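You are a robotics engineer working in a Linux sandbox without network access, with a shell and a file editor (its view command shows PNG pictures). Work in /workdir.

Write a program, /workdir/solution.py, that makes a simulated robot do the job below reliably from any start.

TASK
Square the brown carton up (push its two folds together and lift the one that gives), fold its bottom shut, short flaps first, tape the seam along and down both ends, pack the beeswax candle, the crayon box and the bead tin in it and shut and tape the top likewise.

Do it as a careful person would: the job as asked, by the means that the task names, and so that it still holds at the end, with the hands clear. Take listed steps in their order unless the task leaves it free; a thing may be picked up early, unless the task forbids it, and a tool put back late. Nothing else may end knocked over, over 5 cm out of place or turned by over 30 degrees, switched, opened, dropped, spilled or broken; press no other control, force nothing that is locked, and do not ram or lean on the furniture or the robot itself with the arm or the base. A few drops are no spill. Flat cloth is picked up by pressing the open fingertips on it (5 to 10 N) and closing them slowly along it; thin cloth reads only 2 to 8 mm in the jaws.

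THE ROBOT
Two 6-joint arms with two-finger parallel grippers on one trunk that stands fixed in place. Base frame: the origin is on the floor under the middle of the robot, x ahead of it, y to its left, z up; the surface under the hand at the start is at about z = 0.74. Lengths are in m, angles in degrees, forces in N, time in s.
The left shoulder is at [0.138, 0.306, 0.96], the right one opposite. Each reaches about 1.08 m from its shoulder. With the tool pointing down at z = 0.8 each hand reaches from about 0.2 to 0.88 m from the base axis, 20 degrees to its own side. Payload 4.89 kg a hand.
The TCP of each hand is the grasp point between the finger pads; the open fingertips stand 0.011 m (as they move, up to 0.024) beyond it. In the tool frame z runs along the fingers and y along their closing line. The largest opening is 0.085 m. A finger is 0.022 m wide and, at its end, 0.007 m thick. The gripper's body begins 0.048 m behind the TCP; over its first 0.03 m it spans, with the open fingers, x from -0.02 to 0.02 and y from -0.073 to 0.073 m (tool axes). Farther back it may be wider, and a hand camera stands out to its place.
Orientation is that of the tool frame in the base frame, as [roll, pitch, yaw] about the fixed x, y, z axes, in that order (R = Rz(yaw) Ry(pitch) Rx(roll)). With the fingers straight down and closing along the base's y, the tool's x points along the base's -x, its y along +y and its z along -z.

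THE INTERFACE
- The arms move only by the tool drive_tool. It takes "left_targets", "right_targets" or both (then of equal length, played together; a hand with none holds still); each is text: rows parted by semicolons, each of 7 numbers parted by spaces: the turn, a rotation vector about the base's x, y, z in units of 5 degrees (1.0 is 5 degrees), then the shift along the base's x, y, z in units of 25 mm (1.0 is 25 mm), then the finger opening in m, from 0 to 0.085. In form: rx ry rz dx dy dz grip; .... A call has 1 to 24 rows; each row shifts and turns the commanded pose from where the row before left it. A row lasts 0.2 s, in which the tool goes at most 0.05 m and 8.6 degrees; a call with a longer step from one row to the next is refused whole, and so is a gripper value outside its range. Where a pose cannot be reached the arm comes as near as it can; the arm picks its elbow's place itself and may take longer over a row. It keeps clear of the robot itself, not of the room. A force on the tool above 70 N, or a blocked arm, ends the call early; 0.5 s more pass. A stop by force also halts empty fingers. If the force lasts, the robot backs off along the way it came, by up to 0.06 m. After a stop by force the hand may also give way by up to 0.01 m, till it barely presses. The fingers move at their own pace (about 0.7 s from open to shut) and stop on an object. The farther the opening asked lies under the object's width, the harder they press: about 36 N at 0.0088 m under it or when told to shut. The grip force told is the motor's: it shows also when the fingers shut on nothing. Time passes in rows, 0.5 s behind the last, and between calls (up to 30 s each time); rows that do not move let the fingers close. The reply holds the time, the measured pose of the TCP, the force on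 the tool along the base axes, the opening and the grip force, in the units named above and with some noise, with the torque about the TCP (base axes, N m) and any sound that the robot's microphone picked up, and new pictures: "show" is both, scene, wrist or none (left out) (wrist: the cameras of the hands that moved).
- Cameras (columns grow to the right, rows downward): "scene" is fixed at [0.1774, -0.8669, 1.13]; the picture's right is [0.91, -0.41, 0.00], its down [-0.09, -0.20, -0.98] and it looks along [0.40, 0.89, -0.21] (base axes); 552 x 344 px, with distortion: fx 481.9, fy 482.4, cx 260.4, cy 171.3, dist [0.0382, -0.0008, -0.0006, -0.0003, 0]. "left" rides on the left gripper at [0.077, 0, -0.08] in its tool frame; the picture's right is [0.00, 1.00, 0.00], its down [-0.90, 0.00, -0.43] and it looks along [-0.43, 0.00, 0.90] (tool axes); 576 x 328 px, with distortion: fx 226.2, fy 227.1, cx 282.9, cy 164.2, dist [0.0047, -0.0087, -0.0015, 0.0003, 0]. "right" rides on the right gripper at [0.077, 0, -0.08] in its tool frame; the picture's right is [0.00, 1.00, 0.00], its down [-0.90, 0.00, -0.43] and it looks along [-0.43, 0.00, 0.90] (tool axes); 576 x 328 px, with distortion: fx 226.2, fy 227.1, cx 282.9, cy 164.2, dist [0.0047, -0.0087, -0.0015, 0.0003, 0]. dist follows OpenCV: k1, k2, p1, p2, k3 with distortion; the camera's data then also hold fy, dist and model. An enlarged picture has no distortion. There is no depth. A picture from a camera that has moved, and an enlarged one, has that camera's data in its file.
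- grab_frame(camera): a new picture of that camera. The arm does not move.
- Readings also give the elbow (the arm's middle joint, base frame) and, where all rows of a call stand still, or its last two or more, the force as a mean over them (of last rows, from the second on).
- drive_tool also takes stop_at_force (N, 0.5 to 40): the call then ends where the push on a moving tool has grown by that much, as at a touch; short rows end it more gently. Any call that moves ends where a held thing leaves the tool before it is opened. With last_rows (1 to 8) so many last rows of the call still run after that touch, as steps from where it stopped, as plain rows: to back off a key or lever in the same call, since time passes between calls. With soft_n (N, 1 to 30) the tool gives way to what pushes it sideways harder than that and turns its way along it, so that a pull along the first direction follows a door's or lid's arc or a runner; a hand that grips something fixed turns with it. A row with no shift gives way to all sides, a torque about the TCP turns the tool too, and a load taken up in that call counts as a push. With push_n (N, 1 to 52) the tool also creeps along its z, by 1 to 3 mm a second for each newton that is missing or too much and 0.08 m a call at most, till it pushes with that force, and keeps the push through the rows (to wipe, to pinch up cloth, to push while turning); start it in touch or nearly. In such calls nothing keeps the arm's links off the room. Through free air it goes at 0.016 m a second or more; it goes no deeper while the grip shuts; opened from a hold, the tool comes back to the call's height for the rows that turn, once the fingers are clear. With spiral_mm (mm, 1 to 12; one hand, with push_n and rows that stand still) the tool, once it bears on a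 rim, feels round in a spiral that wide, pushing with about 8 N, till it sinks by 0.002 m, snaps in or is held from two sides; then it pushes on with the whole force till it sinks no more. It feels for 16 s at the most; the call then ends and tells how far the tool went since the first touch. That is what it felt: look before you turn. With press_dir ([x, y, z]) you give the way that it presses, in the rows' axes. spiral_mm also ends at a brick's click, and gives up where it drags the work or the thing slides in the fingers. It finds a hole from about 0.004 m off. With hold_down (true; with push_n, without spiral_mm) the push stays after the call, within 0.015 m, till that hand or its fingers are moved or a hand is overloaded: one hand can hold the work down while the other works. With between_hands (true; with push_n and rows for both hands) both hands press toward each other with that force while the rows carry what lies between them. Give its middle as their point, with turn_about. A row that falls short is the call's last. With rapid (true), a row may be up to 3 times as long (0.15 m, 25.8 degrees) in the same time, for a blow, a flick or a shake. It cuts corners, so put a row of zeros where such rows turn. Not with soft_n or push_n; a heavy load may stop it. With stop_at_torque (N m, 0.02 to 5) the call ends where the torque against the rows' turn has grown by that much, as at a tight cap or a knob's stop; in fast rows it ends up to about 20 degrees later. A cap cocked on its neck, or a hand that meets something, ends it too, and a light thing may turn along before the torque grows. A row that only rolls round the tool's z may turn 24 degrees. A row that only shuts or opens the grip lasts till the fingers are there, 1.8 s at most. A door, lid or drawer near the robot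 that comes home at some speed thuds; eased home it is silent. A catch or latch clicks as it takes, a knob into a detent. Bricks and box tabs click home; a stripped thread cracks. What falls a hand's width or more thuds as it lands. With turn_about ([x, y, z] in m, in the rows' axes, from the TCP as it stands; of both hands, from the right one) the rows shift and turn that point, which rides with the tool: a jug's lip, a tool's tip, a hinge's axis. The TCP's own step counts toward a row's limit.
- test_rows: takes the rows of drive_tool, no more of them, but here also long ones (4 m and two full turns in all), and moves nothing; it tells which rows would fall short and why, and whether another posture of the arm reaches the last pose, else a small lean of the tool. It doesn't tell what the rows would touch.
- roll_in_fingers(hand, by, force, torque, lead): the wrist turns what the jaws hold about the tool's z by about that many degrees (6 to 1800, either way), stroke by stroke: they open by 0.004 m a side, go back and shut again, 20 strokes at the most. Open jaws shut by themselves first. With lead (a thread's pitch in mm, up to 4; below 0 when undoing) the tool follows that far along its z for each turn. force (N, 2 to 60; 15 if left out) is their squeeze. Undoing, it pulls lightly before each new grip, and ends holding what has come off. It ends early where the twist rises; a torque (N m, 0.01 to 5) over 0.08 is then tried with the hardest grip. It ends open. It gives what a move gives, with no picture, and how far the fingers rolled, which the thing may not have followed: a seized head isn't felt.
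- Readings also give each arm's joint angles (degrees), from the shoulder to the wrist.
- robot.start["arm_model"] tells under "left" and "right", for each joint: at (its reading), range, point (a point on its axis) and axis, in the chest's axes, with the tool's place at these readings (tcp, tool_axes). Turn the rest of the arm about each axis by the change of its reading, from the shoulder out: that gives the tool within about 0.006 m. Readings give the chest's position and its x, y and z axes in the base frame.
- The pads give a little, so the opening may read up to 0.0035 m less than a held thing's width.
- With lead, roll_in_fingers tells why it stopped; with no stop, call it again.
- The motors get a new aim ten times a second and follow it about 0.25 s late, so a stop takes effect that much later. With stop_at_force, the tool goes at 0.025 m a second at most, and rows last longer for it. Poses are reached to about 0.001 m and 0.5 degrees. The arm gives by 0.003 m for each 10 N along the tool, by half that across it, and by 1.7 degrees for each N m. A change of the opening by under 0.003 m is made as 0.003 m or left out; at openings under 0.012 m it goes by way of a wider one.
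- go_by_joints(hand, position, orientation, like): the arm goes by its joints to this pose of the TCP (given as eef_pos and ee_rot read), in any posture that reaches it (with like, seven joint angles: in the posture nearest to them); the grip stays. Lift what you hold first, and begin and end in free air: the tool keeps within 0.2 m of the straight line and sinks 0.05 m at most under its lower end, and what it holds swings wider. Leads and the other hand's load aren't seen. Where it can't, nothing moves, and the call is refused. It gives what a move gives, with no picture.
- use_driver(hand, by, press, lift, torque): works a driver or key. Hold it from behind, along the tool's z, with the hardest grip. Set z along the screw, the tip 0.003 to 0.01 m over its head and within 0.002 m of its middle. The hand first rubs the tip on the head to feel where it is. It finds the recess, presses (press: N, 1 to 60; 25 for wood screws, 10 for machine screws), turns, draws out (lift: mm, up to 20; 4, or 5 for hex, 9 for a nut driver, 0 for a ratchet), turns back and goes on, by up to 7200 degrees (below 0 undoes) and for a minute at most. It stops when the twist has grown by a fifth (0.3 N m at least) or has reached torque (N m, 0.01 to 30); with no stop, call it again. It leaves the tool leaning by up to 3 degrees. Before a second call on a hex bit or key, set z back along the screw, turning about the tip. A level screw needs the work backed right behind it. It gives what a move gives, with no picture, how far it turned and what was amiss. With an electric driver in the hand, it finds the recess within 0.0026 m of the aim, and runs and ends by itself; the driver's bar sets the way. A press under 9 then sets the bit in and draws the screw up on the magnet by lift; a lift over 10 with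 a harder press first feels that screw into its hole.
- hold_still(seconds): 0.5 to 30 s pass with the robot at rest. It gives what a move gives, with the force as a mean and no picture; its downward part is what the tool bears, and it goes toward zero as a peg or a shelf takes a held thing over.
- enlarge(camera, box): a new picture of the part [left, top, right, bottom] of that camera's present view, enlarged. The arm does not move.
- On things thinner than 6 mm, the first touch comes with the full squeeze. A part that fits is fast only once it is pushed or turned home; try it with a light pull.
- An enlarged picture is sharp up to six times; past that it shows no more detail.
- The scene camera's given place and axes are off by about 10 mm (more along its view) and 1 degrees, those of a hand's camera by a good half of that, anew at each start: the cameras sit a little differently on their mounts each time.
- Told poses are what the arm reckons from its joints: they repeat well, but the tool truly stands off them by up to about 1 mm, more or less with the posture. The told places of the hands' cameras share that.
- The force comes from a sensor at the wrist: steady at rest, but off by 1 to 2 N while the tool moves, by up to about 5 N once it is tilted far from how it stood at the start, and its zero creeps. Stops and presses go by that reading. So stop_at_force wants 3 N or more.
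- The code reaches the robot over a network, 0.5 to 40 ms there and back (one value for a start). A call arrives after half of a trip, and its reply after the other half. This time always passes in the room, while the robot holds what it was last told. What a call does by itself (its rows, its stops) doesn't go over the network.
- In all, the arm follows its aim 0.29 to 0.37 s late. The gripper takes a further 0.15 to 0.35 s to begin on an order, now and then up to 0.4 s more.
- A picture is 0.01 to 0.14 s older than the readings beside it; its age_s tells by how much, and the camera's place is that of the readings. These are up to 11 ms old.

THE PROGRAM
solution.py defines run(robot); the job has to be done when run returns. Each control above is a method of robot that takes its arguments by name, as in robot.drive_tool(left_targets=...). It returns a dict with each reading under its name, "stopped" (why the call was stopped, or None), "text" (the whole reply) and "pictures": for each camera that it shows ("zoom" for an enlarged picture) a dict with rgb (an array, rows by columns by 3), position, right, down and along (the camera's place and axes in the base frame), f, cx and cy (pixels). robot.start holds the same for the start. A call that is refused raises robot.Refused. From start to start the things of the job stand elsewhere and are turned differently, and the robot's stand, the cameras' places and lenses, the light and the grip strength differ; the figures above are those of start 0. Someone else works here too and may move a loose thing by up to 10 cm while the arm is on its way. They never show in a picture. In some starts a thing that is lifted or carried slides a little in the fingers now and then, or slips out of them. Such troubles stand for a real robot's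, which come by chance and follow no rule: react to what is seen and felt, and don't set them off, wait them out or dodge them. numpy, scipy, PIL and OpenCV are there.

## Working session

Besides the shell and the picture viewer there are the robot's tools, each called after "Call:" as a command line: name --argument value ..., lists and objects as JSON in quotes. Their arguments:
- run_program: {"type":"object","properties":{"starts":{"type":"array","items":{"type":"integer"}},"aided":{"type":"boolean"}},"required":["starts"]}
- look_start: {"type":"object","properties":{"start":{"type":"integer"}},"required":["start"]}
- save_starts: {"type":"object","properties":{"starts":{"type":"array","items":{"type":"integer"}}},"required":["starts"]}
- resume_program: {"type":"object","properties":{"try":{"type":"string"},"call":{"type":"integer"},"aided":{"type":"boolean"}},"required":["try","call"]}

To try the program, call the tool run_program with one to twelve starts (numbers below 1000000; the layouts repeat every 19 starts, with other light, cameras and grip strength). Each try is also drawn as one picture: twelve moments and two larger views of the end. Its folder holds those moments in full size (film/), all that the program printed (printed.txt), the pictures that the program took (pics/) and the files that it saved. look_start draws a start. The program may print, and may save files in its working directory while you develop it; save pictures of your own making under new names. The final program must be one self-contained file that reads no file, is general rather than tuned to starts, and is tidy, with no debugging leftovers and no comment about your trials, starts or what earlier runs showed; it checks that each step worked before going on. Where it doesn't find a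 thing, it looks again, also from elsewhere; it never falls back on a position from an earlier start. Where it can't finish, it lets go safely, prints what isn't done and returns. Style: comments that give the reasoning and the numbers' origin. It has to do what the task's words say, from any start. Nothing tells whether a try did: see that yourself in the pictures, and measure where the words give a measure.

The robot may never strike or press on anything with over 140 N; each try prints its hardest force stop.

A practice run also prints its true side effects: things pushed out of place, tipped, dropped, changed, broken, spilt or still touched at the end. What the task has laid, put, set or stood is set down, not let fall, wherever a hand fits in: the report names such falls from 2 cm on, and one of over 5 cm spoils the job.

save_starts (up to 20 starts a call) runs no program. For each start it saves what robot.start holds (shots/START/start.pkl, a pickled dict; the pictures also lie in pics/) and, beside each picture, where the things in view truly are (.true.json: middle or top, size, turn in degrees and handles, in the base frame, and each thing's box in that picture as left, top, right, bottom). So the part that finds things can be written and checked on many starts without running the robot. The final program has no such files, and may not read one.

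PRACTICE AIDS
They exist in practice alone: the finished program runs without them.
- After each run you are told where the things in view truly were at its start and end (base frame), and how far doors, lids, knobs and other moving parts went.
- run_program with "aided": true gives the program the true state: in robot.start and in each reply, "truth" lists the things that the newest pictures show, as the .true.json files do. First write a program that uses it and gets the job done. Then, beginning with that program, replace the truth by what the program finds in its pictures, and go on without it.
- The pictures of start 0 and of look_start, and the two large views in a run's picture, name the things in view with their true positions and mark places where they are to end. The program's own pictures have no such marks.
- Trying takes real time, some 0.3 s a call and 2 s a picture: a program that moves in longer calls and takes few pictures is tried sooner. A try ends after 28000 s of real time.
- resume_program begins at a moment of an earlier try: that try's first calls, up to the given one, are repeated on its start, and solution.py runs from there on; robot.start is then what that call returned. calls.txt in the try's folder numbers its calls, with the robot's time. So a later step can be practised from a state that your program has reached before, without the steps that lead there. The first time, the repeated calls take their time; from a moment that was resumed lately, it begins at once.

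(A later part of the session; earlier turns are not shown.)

```bash
cd /workdir && cat src/a_geom.py src/b_arm.py
```

```text
import itertools
import re

import cv2
import numpy as np
from scipy.optimize import least_squares
from scipy.spatial.transform import Rotation

X, Y, Z = np.eye(3)
TABLE = 0.74            # height of the work surface, from the robot's description
HANDS = ('left', 'right')


class Failed(Exception):
    """A step that could not be finished."""


def unit(v):
    v = np.asarray(v, float)
    return v / np.linalg.norm(v)


def cos(deg):
    return np.cos(np.radians(deg))


def sin(deg):
    return np.sin(np.radians(deg))


def wrap(deg):
    return (deg + 180) % 360 - 180


def heading(v):
    return np.degrees(np.arctan2(v[1], v[0]))


def level(deg):
    """The level unit vector with this heading."""
    return np.array([cos(deg), sin(deg), 0.0])


def turn(axis, deg):
    return Rotation.from_rotvec(unit(axis) * np.radians(deg)).as_matrix()


def ramp(x, low, high):
    return np.clip((x - low) / (high - low), 0, 1)


def tool(z, x):
    """Tool orientation with the fingers along z and the camera's side towards x."""
    z = unit(z)
    x = unit(x - z * (x @ z))
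    return np.column_stack([x, np.cross(z, x), z])


def leaning(towards, deg):
    """Fingers down, their tips swung by deg to a level direction; the camera is on the other side."""
    return tool(sin(deg) * towards - cos(deg) * Z, -towards)


def placed(pose, points):
    """Points of a thing that stands at pose = (x, y, heading), in the base frame."""
    c, s = cos(pose[2]), sin(pose[2])
    return np.asarray(points) @ np.array([[c, s, 0], [-s, c, 0], [0, 0, 1]]) + [pose[0], pose[1], TABLE]


def box(xs, ys, zs):
    return np.array(list(itertools.product(xs, ys, zs)), float)


def drum(x, y, radius, zs):
    return np.array([[x + radius * cos(a), y + radius * sin(a), z] for a in range(0, 360, 10) for z in zs])


# ---------------------------------------------------------------- the arms
# Link lengths, offsets and joint ranges are those of robot.start['arm_model'].

SIDE = {'left': 1, 'right': -1}
BASE = {hand: np.array([0.06, 0.42 * side, 0.96]) for hand, side in SIDE.items()}


def posture(hand, p, R):
    """Elbow, wrist and roll angles for a tool pose, and the wrist's three joints; None beyond reach."""
    side, z = -SIDE[hand], R[:, 2]
    wrist = p - 0.242 * z
    w = wrist - BASE[hand]
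    if np.hypot(w[0], w[1]) < 0.14:
        return None
    out = level(heading(w) - side * np.degrees(np.arcsin(0.134 / np.hypot(w[0], w[1]))))
    across = np.array([-out[1], out[0], 0])
    link = unit(np.cross(z, across) + 1e-9)
    r, h = (w - 0.1 * link) @ out, (w - 0.1 * link)[2]
    bend = (r * r + h * h - 0.425 ** 2 - 0.392 ** 2) / (2 * 0.425 * 0.392)
    if abs(bend) > 1:
        return None
    elbow = np.arccos(bend)
    forearm = np.arctan2(r, h) - np.arctan2(0.392 * np.sin(elbow), 0.425 + 0.392 * bend) + elbow
    pitch = (np.degrees(forearm - np.arctan2(-link[2], link @ out)) + 76) % 360 - 76
    swing = np.degrees(np.arccos(np.clip(side * z @ across, -1, 1)))
    roll = np.degrees(np.arctan2(np.cross(R[:, 0], link) @ z, -link @ R[:, 0]))
    joints = [wrist, wrist - 0.1 * link, BASE[hand] + r * out + h * Z]
    return np.degrees(elbow), pitch, swing, roll, joints


def slack(hand, p, R):
    """How many degrees a pose keeps from the joints' ends, a stretched arm and a straight wrist."""
    angles = posture(hand, p, R)
    if angles is None:
        return -30 - 100 * abs(np.linalg.norm(p - 0.242 * R[:, 2] - BASE[hand]) - 0.5)
    elbow, pitch, swing, roll, _ = angles
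    return min(elbow - 10, 2 * (158 - elbow), pitch + 60, 267 - pitch, swing - 5, 175 - swing, 172 - abs(roll))


def between(a, b, share):
    rotation = Rotation.from_matrix(b[1] @ a[1].T).as_rotvec()
    return a[0] + (b[0] - a[0]) * share, Rotation.from_rotvec(rotation * share).as_matrix() @ a[1]


def apart(a, b):
    """Distance and angle between two poses."""
    return np.linalg.norm(b[0] - a[0]), np.degrees(Rotation.from_matrix(b[1] @ a[1].T).magnitude())


def rolled_way(hand, a, b, count=12):
    """Poses on the straight way from a to b along which the last joint turns evenly, not through its end."""
    ends = [posture(hand, *pose[:2]) for pose in (a, b)]
    axis = np.cross(a[1][:, 2], b[1][:, 2])
    swing = np.degrees(np.arctan2(np.linalg.norm(axis), a[1][:, 2] @ b[1][:, 2]))
    way = []
    for share in np.arange(1, count + 1) / count:
        p, R = a[0] + (b[0] - a[0]) * share, turn(axis + 1e-12, swing * share) @ a[1]
        here = posture(hand, p, R)
        if None in (here, *ends):
            return [(*between(a, b, k / count), b[2]) for k in range(1, count + 1)]
        way.append((p, R @ turn(Z, ends[0][3] + (ends[1][3] - ends[0][3]) * share - here[3]), b[2]))
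    return way


class Arms:
    """Moves the hands through goals (position, orientation, opening) given in the base frame."""

    def __init__(self, robot):
        self.robot, self.reading = robot, robot.start
        self.aim = {hand: (*self.pose(hand), 0.085) for hand in HANDS}

    def pose(self, hand):
        return (np.array(self.reading[hand + '_eef_pos']),
                Rotation.from_euler('xyz', self.reading[hand + '_ee_rot'], degrees=True).as_matrix())

    def force(self, hand):
        return np.array(self.reading[hand + '_ft_force'])

    def width(self, hand):
        return self.reading[hand + '_gripper_width']

    def take_pose(self, hand):
        self.aim[hand] = (*self.pose(hand), self.aim[hand][2])

    def move(self, speed=0.045, spin=8.0, rest=0, keep_on=True, **named):
        """Take the named hands through their goals in step, at most speed (m) and spin (degrees) a row.

        Other named arguments go to drive_tool. Returns 'touch', 'lost' or None. The robot also takes a
        thing that is merely pressed for one that is held; keep_on goes on when such a thing is left.
        """
        goals = {hand: named.pop(hand) for hand in HANDS if hand in named}
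        goals = {hand: g if isinstance(g, list) else [g] for hand, g in goals.items()}
        count = max(map(len, goals.values()))
        left = [{hand: g[min(k, len(g) - 1)] for hand, g in goals.items()} for k in range(count)]
        left += left[-1:] * rest
        while left:
            rows, now = [], {hand: self.aim[hand] for hand in goals}
            for k, goal in enumerate(left):
                steps = max(max(d / speed, angle / spin) for d, angle in (apart(now[h], goal[h]) for h in goals))
                steps = max(1, int(np.ceil(steps - 1e-6)))
                rows += [(k + (i == steps), {h: (*between(now[h], goal[h], i / steps), goal[h][2]) for h in goals})
                         for i in range(1, steps + 1)]
                now = goal
            rows = rows[:24]
            stopped = self.drive([row for _, row in rows], named)
            if not stopped:
                left = left[rows[-1][0]:]
            elif 'as much as was asked' in stopped:
                return 'touch'
            elif 'left the tool' not in stopped:
                raise Failed(stopped)
            elif not keep_on:
                return 'lost'
            else:
                row = re.search(r'row (\d+)', stopped)
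                left = left[min(rows[int(row[1]) - 1 if row else -1][0], len(left) - 1):]

    def drive(self, rows, options):
        texts = {}
        for hand in rows[0]:
            lines = []
            for row in rows:
                (p0, R0, _), (p, R, opening) = self.aim[hand], row[hand]
                step = np.r_[np.degrees(Rotation.from_matrix(R @ R0.T).as_rotvec()) / 5, (p - p0) / 0.025, opening]
                lines.append(' '.join(f'{v:.5f}' for v in step))
                self.aim[hand] = row[hand]
            texts[hand + '_targets'] = '; '.join(lines)
        self.reading = self.robot.drive_tool(**texts, **options)
        if self.reading['stopped']:         # a stop sets both hands' aims to where they are
            for hand in HANDS:
                self.take_pose(hand)
            return self.reading['stopped']
        for hand in rows[0]:
            if hand + ' hand out of reach' in self.reading['text'] and self.off_aim(hand):
                for other in rows[0]:
                    if other + ' hand out of reach' in self.reading['text']:
                        self.take_pose(other)
                return f'the {hand} hand does not reach its goal'

    def off_aim(self, hand):
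        distance, angle = apart(self.pose(hand), self.aim[hand])
        return distance > 0.004 or angle > 1.5

    def travel(self, keep_on=True, **goals):
        """Like move, through free air, where a hand may have to turn far."""
        ways = {}
        for hand, goal in goals.items():
            stops = [self.aim[hand]] + (goal if isinstance(goal, list) else [goal])
            ways[hand] = []
            for a, b in zip(stops, stops[1:]):
                way = [a] + rolled_way(hand, a, b)
                steps = np.cumsum([0] + [max(d / 0.045, angle / 8) for d, angle in map(apart, way, way[1:])])
                for at in np.linspace(0, steps[-1], int(steps[-1] * 1.05) + 2)[1:]:
                    k = min(np.searchsorted(steps, at, 'right'), len(way) - 1)
                    share = (at - steps[k - 1]) / max(steps[k] - steps[k - 1], 1e-9)
                    ways[hand].append((*between(way[k - 1], way[k], min(share, 1)), b[2]))
        return self.move(keep_on=keep_on, **ways)

    def set_opening(self, hand, opening):
        self.move(**{hand: (*self.aim[hand][:2], opening)}, rest=1)
```

```bash
cd /workdir && cat src/c_vision.py src/d_things.py src/e_look.py
```

```text
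# ---------------------------------------------------------------- pictures

class Camera:
    """A hand camera: its white balance, and where it truly sits on its mount.

    The told place is off by several mm. Features that pictures from different poses share must
    lie on rays that meet, and that fixes the six numbers of the error.
    """
    SPREAD = np.array([0.006, 0.006, 0.012, 0.012, 0.012, 0.012])   # expected error, m and rad

    def __init__(self, picture):
        self.error = np.zeros(6)
        self.features, self.pairs = [], []
        # The table fills much of the first picture; its red and blue are 0.82 and 0.87 of its green.
        rgb = cv2.GaussianBlur(picture['rgb'].astype(np.float32), (0, 0), 1) + 8
        red, green, blue = rgb.transpose(2, 0, 1)
        table = (green > 1.1 * red) & (green > blue) & (green > 60)
        self.gains = np.ones(3, np.float32)
        if table.mean() > 0.03:
            self.gains[::2] = 0.82 / np.median((red / green)[table]), 0.87 / np.median((blue / green)[table])

    def calibrate(self, view):
        grey = view.rgb.mean(axis=2)
        grey = np.uint8(np.clip(grey * 140 / np.median(grey), 0, 255))
        sift = cv2.SIFT_create(2500, contrastThreshold=0.015, enable_precise_upscale=True)
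        points, marks = sift.detectAndCompute(grey, np.uint8(view.free))
        if len(points) < 10:
            return
        rays = np.array([[*p.pt, 1] for p in points]) @ np.linalg.inv(view.lens).T
        rays /= np.linalg.norm(rays, axis=1, keepdims=True)
        marks = np.sqrt(marks / marks.sum(axis=1, keepdims=True))
        for other, other_rays, other_marks in self.features:
            same = [(a.queryIdx, a.trainIdx) for a, b in cv2.BFMatcher().knnMatch(marks, other_marks, k=2)
                    if a.distance < 0.8 * b.distance]
            if same and np.linalg.norm(view.told[0] - other.told[0]) > 0.04:
                i, j = np.array(same).T
                self.pairs.append((view, rays[i], other, other_rays[j]))
        self.features.append((view, rays, marks))
        if not self.pairs:
            return
        for gate in (12, 5, 2, 1.2):                                 # pixels
            good = np.abs(self.misses(self.error)) < gate
            self.error = least_squares(
                lambda e: np.r_[self.misses(e)[good] / 0.3, e / self.SPREAD],    # 0.3 px of noise
                self.error, loss='cauchy', f_scale=gate, x_scale=self.SPREAD).x

    def misses(self, error):
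        """By how many pixels the two rays to each shared feature pass each other."""
        out = []
        for a, rays_a, b, rays_b in self.pairs:
            (pa, axes_a), (pb, axes_b) = a.pose(error), b.pose(error)
            ra, rb, base = rays_a @ axes_a.T, rays_b @ axes_b.T, pb - pa
            scale = np.sqrt((np.cross(base, ra) ** 2 + np.cross(base, rb) ** 2).sum(axis=1))
            out.append(np.cross(ra, rb) @ base / scale * a.lens[0, 0])
        return np.concatenate(out)


class View:
    """One picture, freed of distortion and colour cast, with its colours sorted into classes."""

    def __init__(self, picture, camera):
        self.camera = camera
        self.told = np.array(picture['position']), np.column_stack([picture[k] for k in ('right', 'down', 'along')])
        self.lens = np.array([[picture['f'], 0, picture['cx']],
                              [0, picture.get('fy', picture['f']), picture['cy']], [0, 0, 1]])
        rgb = picture['rgb'].astype(np.float32)
        free = np.ones(rgb.shape[:2], np.float32)
        if picture.get('dist') is not None:
            rgb, free = (cv2.undistort(m, self.lens, np.array(picture['dist'], float)) for m in (rgb, free))
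        self.rgb = rgb * camera.gains
        # The camera's own fingers come into the picture from below, no farther than 6 degrees
        # under its axis; there, whatever is near to black is taken for them.
        soft = cv2.GaussianBlur(self.rgb, (0, 0), 0.8)
        self.light = np.percentile(soft[..., 1], 75)
        below = np.arange(len(rgb))[:, None] > picture['cy'] + 0.09 * picture['f']
        grey = np.ptp(soft, axis=2) < 0.15 * self.light
        own = below & grey & (soft.max(axis=2) < 0.42 * self.light)
        own = cv2.morphologyEx(np.uint8(own), cv2.MORPH_OPEN, np.ones((5, 5), np.uint8))
        self.free = (cv2.dilate(own, np.ones((17, 17), np.uint8)) == 0) & (free > 0.99)
        # Classes by the logarithms of red and blue over green, which shade leaves nearly as they are.
        r, g, b = np.log(soft + 8).transpose(2, 0, 1)
        u, v, bright = r - g, b - g, soft[..., 1] / self.light
        self.colour = {
            'green': ramp(-u, 0.05, 0.14) * ramp(-v, -0.03, 0.05),
            'tan': ramp(u, 0.05, 0.15) * ramp(-v, 0.1, 0.2) * ramp(-u, -0.7, -0.55),
            'blue': ramp(v - u, 0.2, 0.35) * ramp(-u, 0.04, 0.1) * ramp(v, 0.05, 0.15),
            'purple': ramp(v, 0.1, 0.2) * ramp(u, 0.03, 0.1) * ramp(v - u, -0.03, 0.03),
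            'red': ramp(u, 0.55, 0.75) * ramp(0.6 * u - np.abs(v), 0, 0.1),
            'yellow': ramp(-v - 1.6 * u, 0.05, 0.3) * ramp(u, 0.03, 0.1) * ramp(bright, 0.45, 0.7),
            'white': ramp(-np.hypot(u, v), -0.16, -0.1) * ramp(bright, 0.6, 0.8),
        }

    def pose(self, error=None):
        error = self.camera.error if error is None else error
        place, axes = self.told
        return place + axes @ error[:3], axes @ Rotation.from_rotvec(error[3:]).as_matrix()

    def project(self, points):
        place, axes = self.pose()
        seen = (np.asarray(points) - place) @ axes @ self.lens.T
        return seen[..., :2] / np.maximum(seen[..., 2:], 0.005)

    def read(self, layer, pixels):
        """A layer's values at these pixels (rows by columns by 2), zero outside the picture."""
        pixels = np.clip(pixels, -9, 9999).astype(np.float32)
        return cv2.remap(layer.astype(np.float32), pixels, None, cv2.INTER_LINEAR)


STEP = 0.005    # cell size of the plans in which things are sought


def plan(views, height, middle, half, colours):
    """The colours that the views show on a level plane: 1 there, -1 not there, 0 unseen."""
    offsets = np.arange(-half, half + STEP / 2, STEP)
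    x, y = np.meshgrid(middle[0] + offsets, middle[1] + offsets)
    cells = np.dstack([x, y, np.full_like(x, TABLE + height)])
    total, layers = 1e-3, dict.fromkeys(colours, 0)
    for view in views:
        pixels = view.project(cells)
        weight = view.read(view.free, pixels) * (0.4 / np.linalg.norm(cells - view.pose()[0], axis=2)) ** 4
        total = total + weight
        for name in layers:
            layers[name] = layers[name] + weight * (2 * view.read(view.colour[name], pixels) - 1)
    return cells, {name: np.float32(layer / total) for name, layer in layers.items()}


def search(views, thing, middle, radius, headings):
    """The pose at which the plan looks most like the thing's patches of colour, and how well (0 to 1)."""
    cells, layers = plan(views, thing.top, middle, radius + thing.reach, {p[0] for p in thing.patches})
    n = int(thing.reach / STEP)
    x, y = np.meshgrid(*[np.arange(-n, n + 1) * STEP] * 2)
    within = np.linalg.norm(cells[..., :2] - middle[:2], axis=2) <= radius
    best = -np.inf, None
    for angle in headings:
        u, v = cos(angle) * x + sin(angle) * y, cos(angle) * y - sin(angle) * x
        score = 0
        for colour, weight, shape in thing.patches:
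            mask = np.float32(shape(u, v))
            score = score + weight * cv2.filter2D(layers[colour], -1, mask / mask.sum())
        score = np.where(within, score, -1)
        at = np.unravel_index(score.argmax(), score.shape)
        if score[at] > best[0]:
            best = score[at], np.array([*cells[at][:2], angle])
    return best[1], best[0]


def outline(view, solids):
    """Points on the outline that convex solids make in a view, as (corner, corner, share, solid)."""
    corners = [view.project(s) for s in solids]
    hulls = [cv2.convexHull(np.float32(c), returnPoints=False)[:, 0] for c in corners]
    first = np.cumsum([0] + [len(s) for s in solids])
    rows = []
    for k, hull in enumerate(hulls):
        for a, b in zip(hull, np.roll(hull, -1)):
            n = int(np.clip(np.linalg.norm(corners[k][a] - corners[k][b]) / 4, 1, 100))
            rows += [(first[k] + a, first[k] + b, (i + 0.5) / n, k) for i in range(n)]
    a, b, share, solid = np.array(rows).T
    a, b, solid, share = a.astype(int), b.astype(int), solid.astype(int), share[:, None]
    points = np.concatenate(solids)
    pixels, along = view.project(points[a] * (1 - share) + points[b] * share), np.concatenate(corners)
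    along = along[b] - along[a]
    outward = along[:, ::-1] * [1, -1] / np.maximum(np.linalg.norm(along, axis=1, keepdims=True), 1e-9)
    covered = np.zeros(view.free.shape, np.uint8)
    for c, hull in zip(corners, hulls):
        cv2.fillConvexPoly(covered, np.int32(np.clip(c[hull], -1e5, 1e5) * 16), 1, shift=4)
    keep = view.read(covered, (pixels + 2.5 * outward)[None])[0] < 0.5
    for side in (-3, 3):
        keep &= view.read(view.free, (pixels + side * outward)[None])[0] > 0.99
    return a[keep], b[keep], share[keep], solid[keep], pixels[keep], outward[keep]


def fit(views, model, start, spread, reaches=(10, 6, 3, 2)):
    """Move a model till its outline lies on the edges in the views.

    model(numbers) gives convex solids, each with the mix of red, green and blue that is higher
    inside it than around it. spread tells how far each number may well be off at the start.
    Returns the numbers, the share of the outline that is confirmed, and what doubt is left.
    """
    numbers, spread = np.array(start, float), np.array(spread, float)
    mixes = [tuple(mix) for _, mix in model(numbers)]
    layers = [{mix: cv2.GaussianBlur(v.rgb @ np.float32(mix), (0, 0), 0.8) / v.light for mix in set(mixes)}
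              for v in views]
    for reach in reaches:
        solids, edges = [s for s, _ in model(numbers)], []
        steps = np.arange(-reach - 1, reach + 1.01, 0.25)
        for view, layer in zip(views, layers):
            a, b, share, solid, pixels, outward = outline(view, solids)
            if not len(a):
                continue
            across = pixels[:, None] + steps[:, None] * outward[:, None]
            values = {mix: view.read(layer[mix], across) for mix in layer}
            values = np.array([values[mixes[k]][i] for i, k in enumerate(solid)])
            fall = (values[:, :-8] - values[:, 8:]) * (view.read(view.free, across)[:, 4:-4] > 0.99)
            peak = (fall * np.exp(-0.5 * (steps[4:-4] / reach) ** 2)).argmax(axis=1)
            near = np.abs(np.arange(fall.shape[1]) - peak[:, None]) <= 6
            strength = fall[np.arange(len(peak)), peak]
            mass = np.maximum(fall - 0.7 * strength[:, None], 0) * near + 1e-9
            offset = (mass * steps[4:-4]).sum(axis=1) / mass.sum(axis=1)
            edges.append((view, a, b, share, pixels + offset[:, None] * outward, outward, ramp(strength, 0.03, 0.1)))
        if not edges:
            return numbers, 0.0, spread

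        def gaps(trial):
            points = np.concatenate([s for s, _ in model(trial)])
            return np.concatenate([((view.project(points[a] * (1 - share) + points[b] * share) - found)
                                    * outward).sum(axis=1) for view, a, b, share, found, outward, _ in edges])

        weight = np.concatenate([e[-1] for e in edges])
        for _ in range(4):
            gap = gaps(numbers)
            slopes = np.column_stack([(gaps(numbers + 0.01 * d) - gap) / 0.01 for d in np.diag(spread)])
            trust = weight / (1 + (gap / (0.3 * reach)) ** 2)
            normal = slopes.T @ (trust[:, None] * slopes) + np.eye(len(spread))
            numbers -= spread * np.linalg.solve(normal, slopes.T @ (trust * gap) + (numbers - start) / spread)
    confirmed = np.mean(weight * (np.abs(gaps(numbers)) < 1.5))
    return numbers, confirmed, spread * np.sqrt(np.diag(np.linalg.inv(normal)))


# ---------------------------------------------------------------- the things
# Sizes are in m, in each thing's own frame, with z from the table top.

WARM, COLD, LIGHT = (1, -1, 0), (-0.7, -0.3, 1), (0, 1, 0)      # colour mixes for fit()


def rectangle(x, y, rim=0.0):
    """A rectangle of these half sizes, or else the band of width rim around it."""
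    if rim:
        return lambda u, v: rectangle(x + rim, y + rim)(u, v) & ~rectangle(x, y)(u, v)
    return lambda u, v: (np.abs(u) < x) & (np.abs(v) < y)


def ring(inner, outer, x=0.0, y=0.0):
    return lambda u, v: (np.hypot(u - x, v - y) >= inner) & (np.hypot(u - x, v - y) < outer)


class Thing:
    """What a thing looks like: patches of colour at the height of its top, and solids."""

    def __init__(self, name, top, reach, patches, solids, headings=(0,)):
        self.name, self.top, self.reach = name, top, reach
        self.patches, self.solids, self.headings = patches, solids, headings

    def model(self, pose):
        return [(placed(pose, solid), mix) for solid, mix in self.solids]


# The flat carton: x runs from its left fold to its right one. The flaps are 4 mm narrower than the walls.
FLAT = Thing('flat carton', 0.01, 0.25,
             [('tan', 0.6, rectangle(0.18, 0.12)), ('green', 0.4, rectangle(0.19, 0.13, 0.02))],
             [(box((-0.1865, 0.1865), (-0.05, 0.05), (0.001, 0.009)), WARM),
              (box((-0.182, 0.182), (-0.1255, 0.1255), (0.001, 0.011)), WARM)], range(-180, 0, 5))

# The tape gun lies on its side: x runs from the handle's end to the roller, the roll is to the left.
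GUN = Thing('tape gun', 0.05, 0.17,
            [('blue', 0.35, ring(0, 0.034, 0.036, 0.011)), ('tan', 0.25, ring(0.04, 0.051, 0.036, 0.011)),
             ('blue', 0.4, lambda u, v: rectangle(0.055, 0.009)(u + 0.092, v + 0.0175))],
            [(box((-0.153, -0.03), (-0.028, -0.007), (0.012, 0.046)), COLD),
             (drum(0.036, 0.011, 0.038, (0.054,)), COLD)], range(-180, 180, 6))

BOARD = 0.008   # thickness of the board that the three things lie on
CANDLE = Thing('beeswax candle', BOARD + 0.035, 0.05,
               [('yellow', 0.5, ring(0, 0.023)), ('yellow', -0.3, ring(0.034, 0.046)), ('tan', -0.2, ring(0.034, 0.046))],
               [(drum(0, 0, 0.025, (BOARD, BOARD + 0.035)), (0, 1, -1))])
CRAYONS = Thing('crayon box', BOARD + 0.03, 0.07,
                [('white', 0.5, rectangle(0.041, 0.023)), ('white', -0.5, rectangle(0.046, 0.029, 0.012))],
                [(box((-0.0425, 0.0425), (-0.025, 0.025), (BOARD + 0.03,)), LIGHT)], range(0, 180, 6))
TIN = Thing('bead tin', BOARD + 0.03, 0.05,
            [('purple', 0.5, ring(0, 0.025)), ('purple', -0.5, ring(0.036, 0.048))],
            [(drum(0, 0, 0.027, (BOARD, BOARD + 0.03)), (0, -1, 1))])


# ---------------------------------------------------------------- finding things

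class Eyes:
    """Takes the hands' cameras to where they see a thing, and measures it."""

    def __init__(self, robot, arms):
        self.robot, self.arms = robot, arms
        self.cameras = {hand: Camera(robot.start['pictures'][hand]) for hand in HANDS}
        self.first = [View(robot.start['pictures'][hand], self.cameras[hand]) for hand in HANDS]
        self.facing = 0.0       # heading in which the hands look over the table

    def look(self, hand):
        if self.arms.off_aim(hand) and np.linalg.norm(self.arms.force(hand)) < 3:
            self.arms.take_pose(hand)       # the aim has drifted at a stop
        return View(self.robot.grab_frame(camera=hand)['pictures'][hand], self.cameras[hand])

    def viewpoint(self, hand, pose, height, distance, turned=0.0, lean=0.0):
        """A pose from which the part of the picture above the fingers shows a place from this distance."""
        target = np.array([pose[0], pose[1], TABLE + height]) - 0.02 * level(self.facing + turned)
        inward = np.cross((target - BASE[hand]) * [1, 1, 0], Z)
        options = []
        for extra in range(0, 61, 5):       # a far place is seen at a slant
            R = turn(inward, extra) @ leaning(level(self.facing + turned), lean)
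            options.append((target - (distance - 0.08) * R[:, 2], R, 0.085))
        return max(options, key=lambda o: min(slack(hand, *o[:2]), 15))

    def survey(self):
        """Find the carton, the gun and the goods roughly, and calibrate both cameras on the way."""
        views = list(self.first)
        starts = {hand: self.arms.pose(hand)[0] for hand in HANDS}
        self.facing = heading(np.cross(starts['left'] - starts['right'], Z))
        for shift in (-0.04 * X, 0.12 * X, 0.2 * Y, -0.2 * Y):
            self.arms.travel(**{hand: self.viewpoint(hand, starts[hand] + shift, 0, 0.5) for hand in HANDS})
            views += [self.look(hand) for hand in HANDS]
            found = {t: search(views, t, sum(starts.values()) / 2, 0.75, t.headings) for t in (FLAT, GUN, TIN)}
            if all(score > 0.45 for _, score in found.values()):
                break
        else:
            raise Failed('the carton, the tape gun and the goods are not all to be seen')
        flat, gun, tin = (found[t][0] for t in (FLAT, GUN, TIN))
        goods = search(views, CRAYONS, tin, 0.2, CRAYONS.headings)[0]
        self.facing = heading(goods - gun) - 90
        for turned, lean in ((60, 10), (-60, 0)):
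            self.arms.travel(left=self.viewpoint('left', 0.6 * goods + 0.4 * flat, 0, 0.42, -turned, lean),
                             right=self.viewpoint('right', 0.65 * gun + 0.35 * flat, 0, 0.42, turned, lean))
            views += [self.look(hand) for hand in HANDS]
        self.arms.travel(left=self.viewpoint('left', goods, 0.03, 0.3),
                         right=self.viewpoint('right', gun - 0.03 * level(gun[2]), 0.03, 0.33))
        views += [self.look(hand) for hand in HANDS]
        self.arms.travel(left=self.viewpoint('left', flat, 0, 0.4))
        views.append(self.look('left'))
        for view in views:
            view.camera.calibrate(view)
        return views, flat, gun, goods
```

```bash
cd /workdir && cat dev/lib1.py; cat dev/hook.py
```

```text
import numpy as np, time
from scipy.spatial.transform import Rotation as Rot
np.set_printoptions(precision=4,suppress=True,linewidth=160)
X,Y,Z=np.eye(3)
def unit(v):
    v=np.asarray(v,float); return v/np.linalg.norm(v)
def rot(axis,deg): return Rot.from_rotvec(unit(axis)*np.radians(deg)).as_matrix()
def tool(z,x=None,y=None):
    z=unit(z)
    if y is not None:
        y=unit(y-z*np.dot(y,z)); x=np.cross(y,z)
    else:
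        x=np.asarray(x,float); x=unit(x-z*np.dot(x,z)); y=np.cross(z,x)
    return np.column_stack([x,y,z])
DOWN=tool(-Z,y=Y)
class Bot:
    def __init__(s,robot):
        s.r=robot; s.last=robot.start; s.cmd={}; s.grip={}; s.truth={}; s.n=0
        s.take(robot.start)
        for h in ('left','right'):
            s.cmd[h]=s.pose(h); s.grip[h]=min(0.085,round(s.last[h+'_gripper_width'],3))
    def take(s,r):
        if 'left_eef_pos' in r: s.last=r
        t=r.get('truth')
        if t:
            if isinstance(t,dict): t=t.get('things',t)
            for k in t: s.truth[k['name']]=k
        return r
    def call(s,name,**kw):
        s.n+=1
        r=s.take(getattr(s.r,name)(**kw))
        for l in r['text'].split('\n'):
            if l.startswith('heard'): print('   ',s.n,l)
        return r
    def pose(s,h):
        return np.array(s.last[h+'_eef_pos']),Rot.from_euler('xyz',s.last[h+'_ee_rot'],degrees=True).as_matrix()
    def force(s,h): return np.array(s.last[h+'_ft_force'])
    def sync(s,h): s.cmd[h]=s.pose(h)
    def play(s,paths,**kw):
        "paths: hand -> list of (p,R,grip) absolute, one per row"
        n=len(next(iter(paths.values())))
        show=kw.pop('show',None)
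        for a in range(0,n,24):
            args={}
            for h,path in paths.items():
                p0,R0=s.cmd[h]; rows=[]
                for p,R,g in path[a:a+24]:
                    rv=np.degrees(Rot.from_matrix(R@R0.T).as_rotvec())/5; d=(p-p0)/0.025
                    rows.append(' '.join('%.5f'%v for v in [*rv,*d])+' %.4f'%g); p0,R0=p,R
                args[h+'_targets']='; '.join(rows)
            if show and a+24>=n: args['show']=show
            r=s.call('drive_tool',**args,**kw)
            for h,path in paths.items():
                p,R,g=path[a:a+24][-1]; s.cmd[h]=(p,R); s.grip[h]=g
            if 'out of reach' in r['text']:
                print('   SHORT:',[l for l in r['text'].split('\n') if 'out of reach' in l])
                for h in paths:
                    if h+' hand out of reach' in r['text']: s.sync(h)
                return r
            if r['stopped']:
                for h in s.cmd: s.sync(h)
                print('   stopped:',r['stopped'][:90])
                return r
        return r
    def move(s,left=None,right=None,v=0.04,w=8,hold=0,**kw):
        "left/right: (p,R,grip) or list of these; None entries keep the value"
        goals={h:(g if isinstance(g,list) else [g]) for h,g in (('left',left),('right',right)) if g is not None}
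        cur={h:(*s.cmd[h],s.grip[h]) for h in goals}; paths={h:[] for h in goals}
        for k in range(max(len(g) for g in goals.values())):
            nxt={}; n=1
            for h in goals:
                g=goals[h][min(k,len(goals[h])-1)]; g=list(g)+[None]*(3-len(g))
                g=[c if a is None else a for a,c in zip(g,cur[h])]; g[0]=np.asarray(g[0],float); nxt[h]=g
                n=max(n,np.linalg.norm(g[0]-cur[h][0])/v,np.degrees(Rot.from_matrix(g[1]@cur[h][1].T).magnitude())/w)
            n=int(np.ceil(n-1e-6))
            for h in goals:
                rv=Rot.from_matrix(nxt[h][1]@cur[h][1].T).as_rotvec()
                for i in range(1,n+1):
                    paths[h].append((cur[h][0]+(nxt[h][0]-cur[h][0])*i/n,Rot.from_rotvec(rv*i/n).as_matrix()@cur[h][1],nxt[h][2]))
            cur=nxt
        for h in paths: paths[h]+=[paths[h][-1]]*hold
        return s.play(paths,**kw)
    def rep(s,tag=''):
        o=f'[{s.n} t={s.last["time_s"]:.1f}] {tag}'
        for h in ('left','right'):
            p,R=s.pose(h); e=(p-s.cmd[h][0])*1000; a=np.degrees(Rot.from_matrix(R@s.cmd[h][1].T).magnitude())
            f=lambda a,n=1:','.join('%.*f'%(n,x) for x in a)
            o+=f' |{h[0]} p={f(p,4)} e={f(e)} a={a:.1f} F={f(s.force(h))} w={s.last[h+"_gripper_width"]*1000:.1f}'
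        print(o)
    def look(s,cam): return s.call('grab_frame',camera=cam)
    def cam_at(s,cam_pos,target,down):
        "tool pose which puts the hand camera at cam_pos looking at target"
        al=unit(np.asarray(target)-cam_pos); dn=unit(down-al*np.dot(down,al)); ri=np.cross(dn,al)
        C=np.column_stack([ri,dn,al]); Ct=np.column_stack([[0,1,0],unit([-.902,0,-.431]),unit([-.431,0,.902])])
        R=C@Ct.T
        return cam_pos-R@np.array([0.077,0,-0.08]),R
    def tr(s,cam='scene',tag=''):
        s.truth={k:v for k,v in s.truth.items() if 'carton' not in k}
        for c in cam.split(): s.look(c)
        o=tag+' '
        for k,v in sorted(s.truth.items()):
            if 'now' in v: o+=f"{k[13:].replace(' flap','').replace('bottom','B').replace('top','T')}={v['now']:.0f} "
        c=s.truth.get('brown carton')
        if c: o+=f"c={c['centre']} yaw={c['yaw']} tilt={c['tilt']}"
        print(o)
TZ=0.74
def tip(w): return float(np.interp(w,[0,.03,.05,.07,.085],[.024,.0235,.021,.016,.011]))

def square(b,B1,u1,over=145):
    c=b.truth['brown carton']; o=np.array(c['centre']); o[2]=TZ+0.0035
    u0=rot(Z,c['yaw'])@X; B0=o+u0*0.11; OP=0.05
    turn=np.degrees(np.arctan2(np.cross(u0,u1)[2],u0@u1))
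    def at(be,ga,sq,k=0,lap=0.003,ll=0,lr=0,dz=0):
        u=rot(Z,turn*k)@u0; B=B0+(B1-B0)*k*[1,1,0]+dz*Z; out={}
        for h,sg,r,a,lean in (('left',-1,0.22,be,ll),('right',1,0.15,ga,lr)):
            a,l=np.radians([a,lean]); P=B+r*(sg*np.cos(a)*u+np.sin(a)*Z)
            R=tool(-np.cos(l)*Z-sg*np.sin(l)*u,x=sg*u)
            p=P+(0.0123-sq)*R[:,0]+(lap-tip(OP))*R[:,2]
            low=(p+tip(OP)*R[:,2]+0.011*R[:,0])[2]
            p[2]+=max(0,TZ+0.0005-low)
            out[h]=(p,R,OP)
        return out
    def go(seq,v=0.01,tag='',**kw): both(b,seq,v=v,**kw); b.rep(tag)
    go([at(0,0,-.012,dz=.2),at(0,0,-.012)],v=0.04,tag='down')
    go([at(0,0,.0085)],v=0.004,tag='squeezed')
    go([at(a,0,s) for a,s in ((1,.0085),(2,.0085),(3,.0085),(4,.008),(6,.008),(10,.007),(15,.006),(20,.005))],tag='20')
    go([at(25,5,.004),at(27,15,.003,.1,.005),at(32,32,.002,.5,.008),at(38,38,.002,.9,.01),at(45,45,.002,1,.01)],v=0.012,tag='90'); b.tr()
    h=over/2
    go([at(55,55,.002,1,.01,4,2),at(64,64,.002,1,.01,8,6),at(h,h,.002,1,.01,13,11)],tag='over'); b.tr()
    go([at(60,60,.002,1,.01,6,6),at(50,48,.002,1,.01,0,6)],tag='back'); b.tr()
    go([at(60,36,.002,1,.01,0,10),at(70,24,.002,1,.01,0,18),at(80,12,.002,1,.01,0,26),at(86,5,.001,1,.01,0,30),at(90,0,0,1,.01,0,32)],tag='laid'); b.tr()
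    go([at(90,0,-.02,1,.0,0,32),at(90,0,-.05,1,-.05,0,32)],tag='off'); b.tr()
def clamp_pose(C,u,az,gap,lam=40,op=0.07):
    v=np.cross(Z,u); a,l=np.radians([az,lam]); d=v*np.sin(a)-Z*np.cos(a); out={}
    for h,sg in (('left',1),('right',-1)):
        n=sg*u; R=tool(np.cos(l)*n+np.sin(l)*d,x=np.sin(l)*n-np.cos(l)*d)
        out[h]=(C-n*(0.0785+gap)-0.016*R[:,2]-0.011*R[:,0],R,op)
    return out
def both(b,seq,**kw):
    return b.move(left=[s['left'] for s in seq],right=[s['right'] for s in seq],**kw)
def turn(b,C,u,h0,h1,C1):
    C=np.array([C[0],C[1],TZ+h0]); C1=np.array([C1[0],C1[1],TZ+h1])
    both(b,[clamp_pose(C+0.1*Z,u,45,0.05),clamp_pose(C,u,45,0.03)]); b.rep('pre')
    both(b,[clamp_pose(C,u,45,-0.003)],v=0.006); b.rep('squeeze'); b.tr()
    seq=[]
    for a in np.arange(0,91,7.5):
        k=a/90; t=np.radians(a); P=C+(C1-C)*k; P[2]=TZ+h0*np.cos(t)+h1*np.sin(t)+0.012
        seq.append(clamp_pose(P,u,45-a,-0.003))
    both(b,seq,v=0.015); b.rep('turned'); b.tr()
    both(b,[clamp_pose(C1,u,-45,-0.003)],v=0.004); b.rep('down')
    both(b,[clamp_pose(C1,u,-45,0.03)],v=0.006); b.tr()
    both(b,[clamp_pose(C1+0.15*Z,u,-45,0.05)])
def parts(b):
    for k,t in b.truth.items():
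        if 'carton' in k: print(k[13:],t.get('centre'),t.get('pivot'))
def onflap(H,i,phi,r,R,w,off=0,finger=0):
    "hand pose whose fingertip (finger=+-1: that one of the open pair along tool y) lies on the flap hinged at H that folds toward i"
    t=np.radians(phi); n=-np.cos(t)*i+np.sin(t)*Z
    P=H+r*(np.sin(t)*i+np.cos(t)*Z)+n*(0.0015+off+0.011*abs(n@R[:,0])+0.0035*abs(n@R[:,1]))
    return (P-tip(w)*R[:,2]-finger*(w/2+0.0035)*R[:,1],R,w)
def leaning(i,deg): return tool(np.sin(np.radians(deg))*i-np.cos(np.radians(deg))*Z,x=-i)
def flaps(b,C,a,hl):
    hs=hl-0.004; l=np.cross(Z,a); e=-0.012*l; RA=tool(-Z,x=-l); fs=np.sign(RA[:,1]@a)
    def far(p,off=0): return onflap(C+e+0.1117*a+hs*Z,-a,p,np.interp(p,[0,90],[.06,.066]),RA,0.085,off,fs)
    def near(p,off=0): return onflap(C+e-0.1117*a+hs*Z,a,p,np.interp(p,[0,90],[.06,.04]),leaning(a,40),0.0,off)
    def lng(sg,p,off=0,lean=55): return onflap(C+sg*0.0767*l+hl*Z,-sg*l,p,np.interp(p,[0,90],[.062,.048]),leaning(-sg*l,lean),0.05,off)
    up=lambda P,dz: (P[0]+dz*Z,P[1],P[2])
    b.move(left=[up(near(0,.03),.04),near(0,.015)],right=[up(far(0,.015),.04),far(0,.015)]); b.rep('at')
    for seq in (((0,0),(12,12),(25,27),(40,48)),((52,66),(64,82),(76,94),(88,102),(98,105))):
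        b.move(left=[near(q) for p,q in seq],right=[far(p) for p,q in seq],v=0.012,hold=2); b.rep('short'); b.tr()
    P=near(105); b.move(left=[(P[0]-0.03*P[1][:,2],P[1]),(P[0]-0.12*P[1][:,2],P[1])],v=0.02); b.tr(tag='held')
    P=lng(1,0,0.02); b.move(left=[(C-0.17*a+0.15*l+(hl+0.08)*Z,leaning(unit(a-l),50),0.05),up(P,0.02),P]); b.rep('long')
    for seq in ((0,10,20),(35,55)):
        b.move(left=[lng(1,p) for p in seq],v=0.01,hold=2); b.rep('long %d'%seq[-1]); b.tr()
    P=lng(-1,0,0.02,35)
    b.move(right=[up(far(98),0.11),up(P,0.06),P],v=0.03); b.tr(tag='A out')
    b.move(left=[lng(1,p,0,q) for p,q in ((70,48),(82,42),(90,35))]+[lng(1,90,-0.002,35)],v=0.012,hold=2); b.rep('left shut'); b.tr()
    for seq in ((0,10,20,35),(55,70,82,90)):
        b.move(right=[lng(-1,p,0,35) for p in seq],v=0.012,hold=2); b.rep('right %d'%seq[-1]); b.tr()
    b.move(left=lng(1,90,0.07,35),right=lng(-1,90,0.07,35),v=0.015); b.tr(tag='free')
def gunR(psi,a):
    n=rot(Z,psi)@X; d=np.cross(Z,n); t=np.radians(a)
    gx=-np.cos(t)*d-np.sin(t)*Z; gz=-n
    return np.column_stack([gx,np.cross(gz,gx),gz])
G=np.array([-0.052,-0.0175,0]); ROL=np.array([0.141,-0.048,0])
def gripT(phi): return tool([np.sin(np.radians(phi)),0,-np.cos(np.radians(phi))],y=Y)
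def gp(P,a,psi=90,phi=35):
    Rg=gunR(psi,a); return (np.array(P)+Rg@(G-ROL),Rg@gripT(phi),0.0)
def gunrel(b):
    g=b.truth['blue tape gun']; p,R=b.pose('right'); T=gripT(35)@R.T
    print('gun rel',T@(np.array(g['centre'])-p)+G,T@(np.array(g['handles'][0])-p)+G,g['yaw'],g.get('tilt'))
def roll_over(b,C,u,h0,h1,C1,az=60,first=True):
    C=np.array([C[0],C[1],TZ+h0]); C1=np.array([C1[0],C1[1],TZ+h1])
    if first: both(b,[clamp_pose(C+0.12*Z,u,az,0.05),clamp_pose(C,u,az,0.03)])
    else: both(b,[clamp_pose(C,u,a,0.03) for a in np.linspace(az-90,az,7)[1:]])
    b.rep('pre')
    both(b,[clamp_pose(C,u,az,-0.003)],v=0.006); b.rep('squeeze')
    seq=[]
    for a in np.arange(0,91,7.5):
        k=a/90; t=np.radians(a); P=C+(C1-C)*k; P[2]=TZ+h0*np.cos(t)+h1*np.sin(t)+0.012
        seq.append(clamp_pose(P,u,az-a,-0.003))
    both(b,seq,v=0.015); b.rep('turned')
    both(b,[clamp_pose(C1,u,az-90,-0.003)],v=0.004); b.rep('down')
    for i in range(3):
        if not both(b,[clamp_pose(C1,u,az-90,0.03)],v=0.006)['stopped']: break
    b.tr()

# ---- development hooks
import pickle
np.set_printoptions(precision=4,suppress=True,linewidth=170)
class Spy:
    def __init__(s,robot): s.r=robot; s.start=robot.start; s.Refused=robot.Refused; s.pics=[]; s.truth={}; s.n=0; s.t=0; s.note(robot.start,'start')
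    def note(s,r,name):
        t=r.get('truth')
        if t:
            if isinstance(t,dict): t=t.get('things',t)
            for k in t: s.truth[k['name']]=k
        for c,p in r.get('pictures',{}).items():
            if c!='scene': s.pics.append(dict(p,cam=c,n=s.n,tag=name,truth={k['name']:k for k in t or []}))
        s.t=r.get('time_s',s.t)
        for l in r['text'].split('\n'):
            if l.startswith('heard') or 'out of reach' in l: print('   ',s.n,l[:200])
        if r.get('stopped'): print('   ',s.n,r['stopped'][:80])
    def __getattr__(s,name):
        def f(**kw):
            r=getattr(s.r,name)(**kw); s.n+=1; s.note(r,name); return r
        return f
    def dump(s): pickle.dump(dict(pics=s.pics,truth=s.truth),open('survey.pkl','wb'))
```

```bash
cd /workdir && for f in e10 e14 e15 e17 e18 e20; do echo "#### $f"; cat dev/$f.py; done
```

```text
#### e10
def run(robot):
    b=Bot(robot); a=X; C=np.array([0.645,0.0605,0])
    flaps(b,C,a,0.917); parts(b)
    g=b.truth['blue tape gun']; Rg=rot(Z,g['yaw']); p=np.array(g['centre'])+Rg@G; R=Rg@gripT(35)
    b.move(right=[(p+0.25*Z,R,0.05),(p-0.06*R[:,2]+0.03*Z,R),(p,R)],left=([0.6,0.3,1.08],DOWN)); b.rep('at gun')
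    b.move(right=(p,R,0.0),hold=1); b.rep('grip'); b.look('right'); gunrel(b)
    b.move(right=[(p+0.03*Z,rot(Rg[:,0],25)@R),(p+0.1*Z,rot(Rg[:,0],90)@R),(p+0.25*Z,rot(Rg[:,0],90)@R)]); b.rep('lifted'); b.look('right'); gunrel(b)
#### e14
def run(robot):
    b=Bot(robot); b.grip['right']=0.0; C=np.array([0.638,0.0625,0]); top=0.919; S={'ph':40.5,'F0':np.zeros(3)}
    def g(P,a): return gp(C+P,a,phi=S['ph'])
    def rel():
        t=b.truth['blue tape gun']; p,R=b.pose('right'); c=np.array(t['centre']); h=np.array(t['handles'][0])
        T=gripT(35)@R.T; cc=T@(c-p)+G; hh=T@(h-p)+G
        ph=35+np.degrees(np.arctan2(hh[2]-cc[2],cc[0]-hh[0]))
        zr=cc[2]+(cc[2]-hh[2])*0.141/0.094
        return ph,cc,hh,zr
    def info(tag,pic=True):
        p,R=b.pose('right'); P=p+R@gripT(S['ph']).T@(ROL-G)-C
        o=f"[{b.n}] {tag} rol={P*1000-[0,0,top*1000]} F={b.force('right')-S['F0']} tq={b.last['right_wrist_torque']} w={b.last['right_gripper_width']} L={b.force('left')}"
        if pic:
            b.call('enlarge',camera='scene',box=[210,10,420,200]); o+=' '+str(rel())
        print(o,[l for l in b.last['text'].split('\n') if 'ound' in l or 'ape' in l])
    def comp(a):
        r=unit(gunR(90,a)@(ROL-G)); return (0.4*np.eye(3)+1.1*(np.eye(3)-np.outer(r,r)))/1000
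    RL=leaning(X,40)
    def press(z,w=0.07,x=-0.08): return (C+[x,0,z+0.007]-tip(w)*RL[:,2],RL,w)
    b.move(right=[gp([0.76,-0.15,1.02],50,phi=S['ph']),g([0.14,0,0.99],80),g([0.15,0,0.95],95)],left=[press(1.06),press(1.0)]); info('hover')
    b.move(left=press(top-0.008),v=0.01,hold=2)
    b.move(right=g([0.135,0,top-0.06],100),v=0.02,hold=2); S['F0']=b.force('right'); info('beside')
    F=4; off=np.zeros(3)
    def at(x,z,n,a):
        n=np.array([np.cos(np.radians(n)),0,np.sin(np.radians(n))])
        return g(np.array([x,0,z])+0.012*n+off-comp(a)@n*F,a)
    b.move(right=at(0.1135,top-0.06,0,100),v=0.004,hold=2); info('on wall',False)
    b.move(right=at(0.1135,top-0.03,0,100),v=0.004,hold=2); info('up wall',False)
    b.move(right=at(0.1135,top-0.005,0,95),v=0.004,hold=2); info('up wall')
    b.move(right=[at(0.1135,top-0.004,25,90),at(0.112,top-0.002,50,80)],v=0.003,w=3,hold=2); info('corner1',False)
    b.move(right=[at(0.109,top,70,70),at(0.106,top,90,60)],v=0.003,w=3,hold=2); info('corner2')
    for x in (0.09,0.07,0.05):
        b.move(right=at(x,top,90,60),v=0.004,hold=2); info('top')
    b.move(left=[press(top+0.01)],v=0.005)
    b.move(left=[press(top+0.04,x=-0.12)],v=0.015); 
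    R2=leaning(-Y,35)
    b.move(left=[(np.array([0.55,0.22,1.02]),leaning(unit(X-Y),30),0.05),(np.array([0.80,0.17,1.0]),R2,0.085)]); b.rep(); b.look('left')
#### e15
def run(robot):
    b=Bot(robot); b.grip['right']=0.0; C=np.array([0.638,0.0625,0]); top=0.9215; S={'ph':41,'F0':np.array([2.4,-1.3,-2.2])}
    def g(P,a): return gp(C+P,a,phi=S['ph'])
    def rel():
        t=b.truth['blue tape gun']; p,R=b.pose('right'); c=np.array(t['centre']); h=np.array(t['handles'][0])
        T=gripT(35)@R.T; cc=T@(c-p)+G; hh=T@(h-p)+G
        ph=35+np.degrees(np.arctan2(hh[2]-cc[2],cc[0]-hh[0]))
        zr=cc[2]+(cc[2]-hh[2])*0.141/0.094
        return ph,cc,hh,zr
    def info(tag,pic=True):
        p,R=b.pose('right'); P=p+R@gripT(S['ph']).T@(ROL-G)-C
        o=f"[{b.n}] {tag} rol={P*1000-[0,0,top*1000]} F={b.force('right')-S['F0']} tq={b.last['right_wrist_torque']} w={b.last['right_gripper_width']} L={b.force('left')}"
        if pic:
            b.call('enlarge',camera='scene',box=[280,80,420,190]); o+=' ph=%.1f zr=%.4f'%rel()[::3]
        print(o,[l for l in b.last['text'].split('\n') if 'ound' in l or 'ape' in l])
    def comp(a):
        r=unit(gunR(90,a)@(ROL-G)); return (0.4*np.eye(3)+1.1*(np.eye(3)-np.outer(r,r)))/1000

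    F=4; off=np.zeros(3)
    def at(x,z,n,a,F=4):
        n=np.array([np.cos(np.radians(n)),0,np.sin(np.radians(n))])
        return g(np.array([x,0,z])+0.012*n+off-comp(a)@n*F,a)
    R2=leaning(-Y,35)
    def press(z,w=0.05,x=0.05,y=0.058): return (C+[x,y,z+0.0065]-tip(w)*R2[:,2],R2,w)
    b.move(right=at(0.045,top,90,60,5),v=0.004); info('top',False)
    b.move(right=at(-0.02,top,90,50,5),left=press(top+0.03,y=0.1),v=0.008,hold=2); info('top',False)
    b.move(left=[press(top+0.01),press(top-0.009)],v=0.01,hold=2)
    b.move(right=at(-0.06,top,90,40,5),v=0.006,hold=2); info('top',False)
    b.move(right=at(-0.104,top,90,30,5),v=0.006,hold=2); info('top')
    b.move(right=[at(-0.108,top-0.0005,110,28),at(-0.111,top-0.003,130,26)],v=0.003,w=3,hold=2); info('corner1',False)
    b.move(right=[at(-0.113,top-0.006,155,25),at(-0.114,top-0.008,180,25)],v=0.003,w=3,hold=2); info('corner2')
    for z in (0.03,0.065):
        b.move(right=at(-0.114,top-z,180,25),v=0.004,hold=2); info('wall')
    for a in (40,55,70):
        b.move(right=at(-0.114,top-0.065,180,a,3),w=3,hold=2); info('tilt %d'%a)
    b.move(right=at(-0.13,top-0.065,180,70,0),v=0.004,hold=2); info('away')
    b.move(right=at(-0.16,top-0.065,180,70,0),v=0.004,hold=2); info('away')
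#### e17
def run(robot):
    b=Bot(robot); b.grip['right']=0.0; b.grip['left']=0.05
    p,R=b.pose('left'); 
    for i in range(2): b.move(left=(p+0.08*Z,R),v=0.02)
    Rg=rot(Z,-11); p=np.array([0.669,-0.248,0.769])+Rg@(G-[0.002,0,0]); R=Rg@gripT(40.5)
    q,Q=b.pose('right')
    b.move(right=[(q+[0.08,0,0.13],Q),(q+[0.25,-0.2,0.13],Q),(p+0.2*Z,rot(Rg[:,0],90)@R),(p+0.06*Z,rot(Rg[:,0],45)@R),(p+0.015*Z,R)],left=([0.6,0.3,1.05],DOWN,0.07)); b.rep('over'); 
    b.move(right=(p-0.002*Z,R),v=0.004); b.rep('down')
    b.move(right=(None,None,0.05)); b.move(right=[(p-0.06*R[:,2]+0.03*Z,R),(p+0.25*Z,R),([0.58,-0.2,1.05],DOWN,0.07)]); b.tr('scene right'); print(b.truth['blue tape gun'])
    b.move(left=b.cam_at(np.array([0.62,0.1,1.15]),[0.1,-0.1,0.8],np.array([0,1.,0]))); b.look('left'); b.move(left=([0.6,0.3,1.05],DOWN,0.07))
    C=np.array([0.641,0.061]); u=rot(Z,2)@-Y
    roll_over(b,C,u,0.126,0.1135,C)
    roll_over(b,C,u,0.1135,0.0555,C,first=False)
    C=np.array([*C,TZ+0.0555]); both(b,[clamp_pose(C+0.2*Z,u,-30,0.06)])
    b.move(left=([0.6,0.3,1.05],DOWN,0.07),right=([0.58,-0.25,1.05],DOWN,0.07)); b.tr(); parts(b)
#### e18
def run(robot):
    b=Bot(robot); b.look('scene'); C=np.array([0.641,0.061,0]); a=rot(Z,2)@X
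    for name,w,x,lean,off,floor in (('beeswax candle',0.05,0.078,20,0,0.7475),('crayon box',0.05,-0.060,-15,0.03,0.7475),('bead tin',0.054,0.0165,0,0,0.7455)):
        t=b.truth[name]; P=np.array(t['centre']); P[2]=0.748+0.028
        i=a
        if name=='crayon box':
            i=rot(Z,t['yaw'])@X
            if i@(X-Y)<0: i=-i
        R=leaning(i,lean); P=P+i*off
        b.move(left=[(P+0.2*Z,R,0.075),(P+0.05*Z,R)]); b.move(left=(P,R),v=0.015); 
        b.move(left=(P,R,w-0.005),hold=1); b.rep('grip '+name); print(b.last['left_gripper_force'])
        Q=C+(x+off)*a+(floor+0.028)*Z; R2=leaning(a,lean)
        b.move(left=[(P+0.22*Z,R),(Q+0.22*Z,R2)]); b.rep('above'); b.look('left'); print(b.truth[name])
        b.move(left=(Q+0.10*Z,R2),v=0.02,hold=2); b.rep('in')
        b.move(left=(Q+0.02*Z,R2),v=0.02,hold=2); b.rep('in'); b.look('left')
        b.move(left=(Q-0.004*Z,R2),v=0.004,stop_at_force=3); b.rep('down')
        b.move(left=(None,None,w+0.008),hold=1); b.rep('open')
        b.move(left=(Q+0.22*Z,R2),v=0.03); b.rep('out'); b.tr('left'); print(b.truth[name])
    b.move(left=([0.6,0.3,1.05],DOWN,0.07))
    flaps(b,C,a,0.843); parts(b)
#### e20
def run(robot):
    spy=Spy(robot); arms=Arms(spy); eyes=Eyes(spy,arms)
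    try: eyes.survey()
    finally: spy.dump()
```

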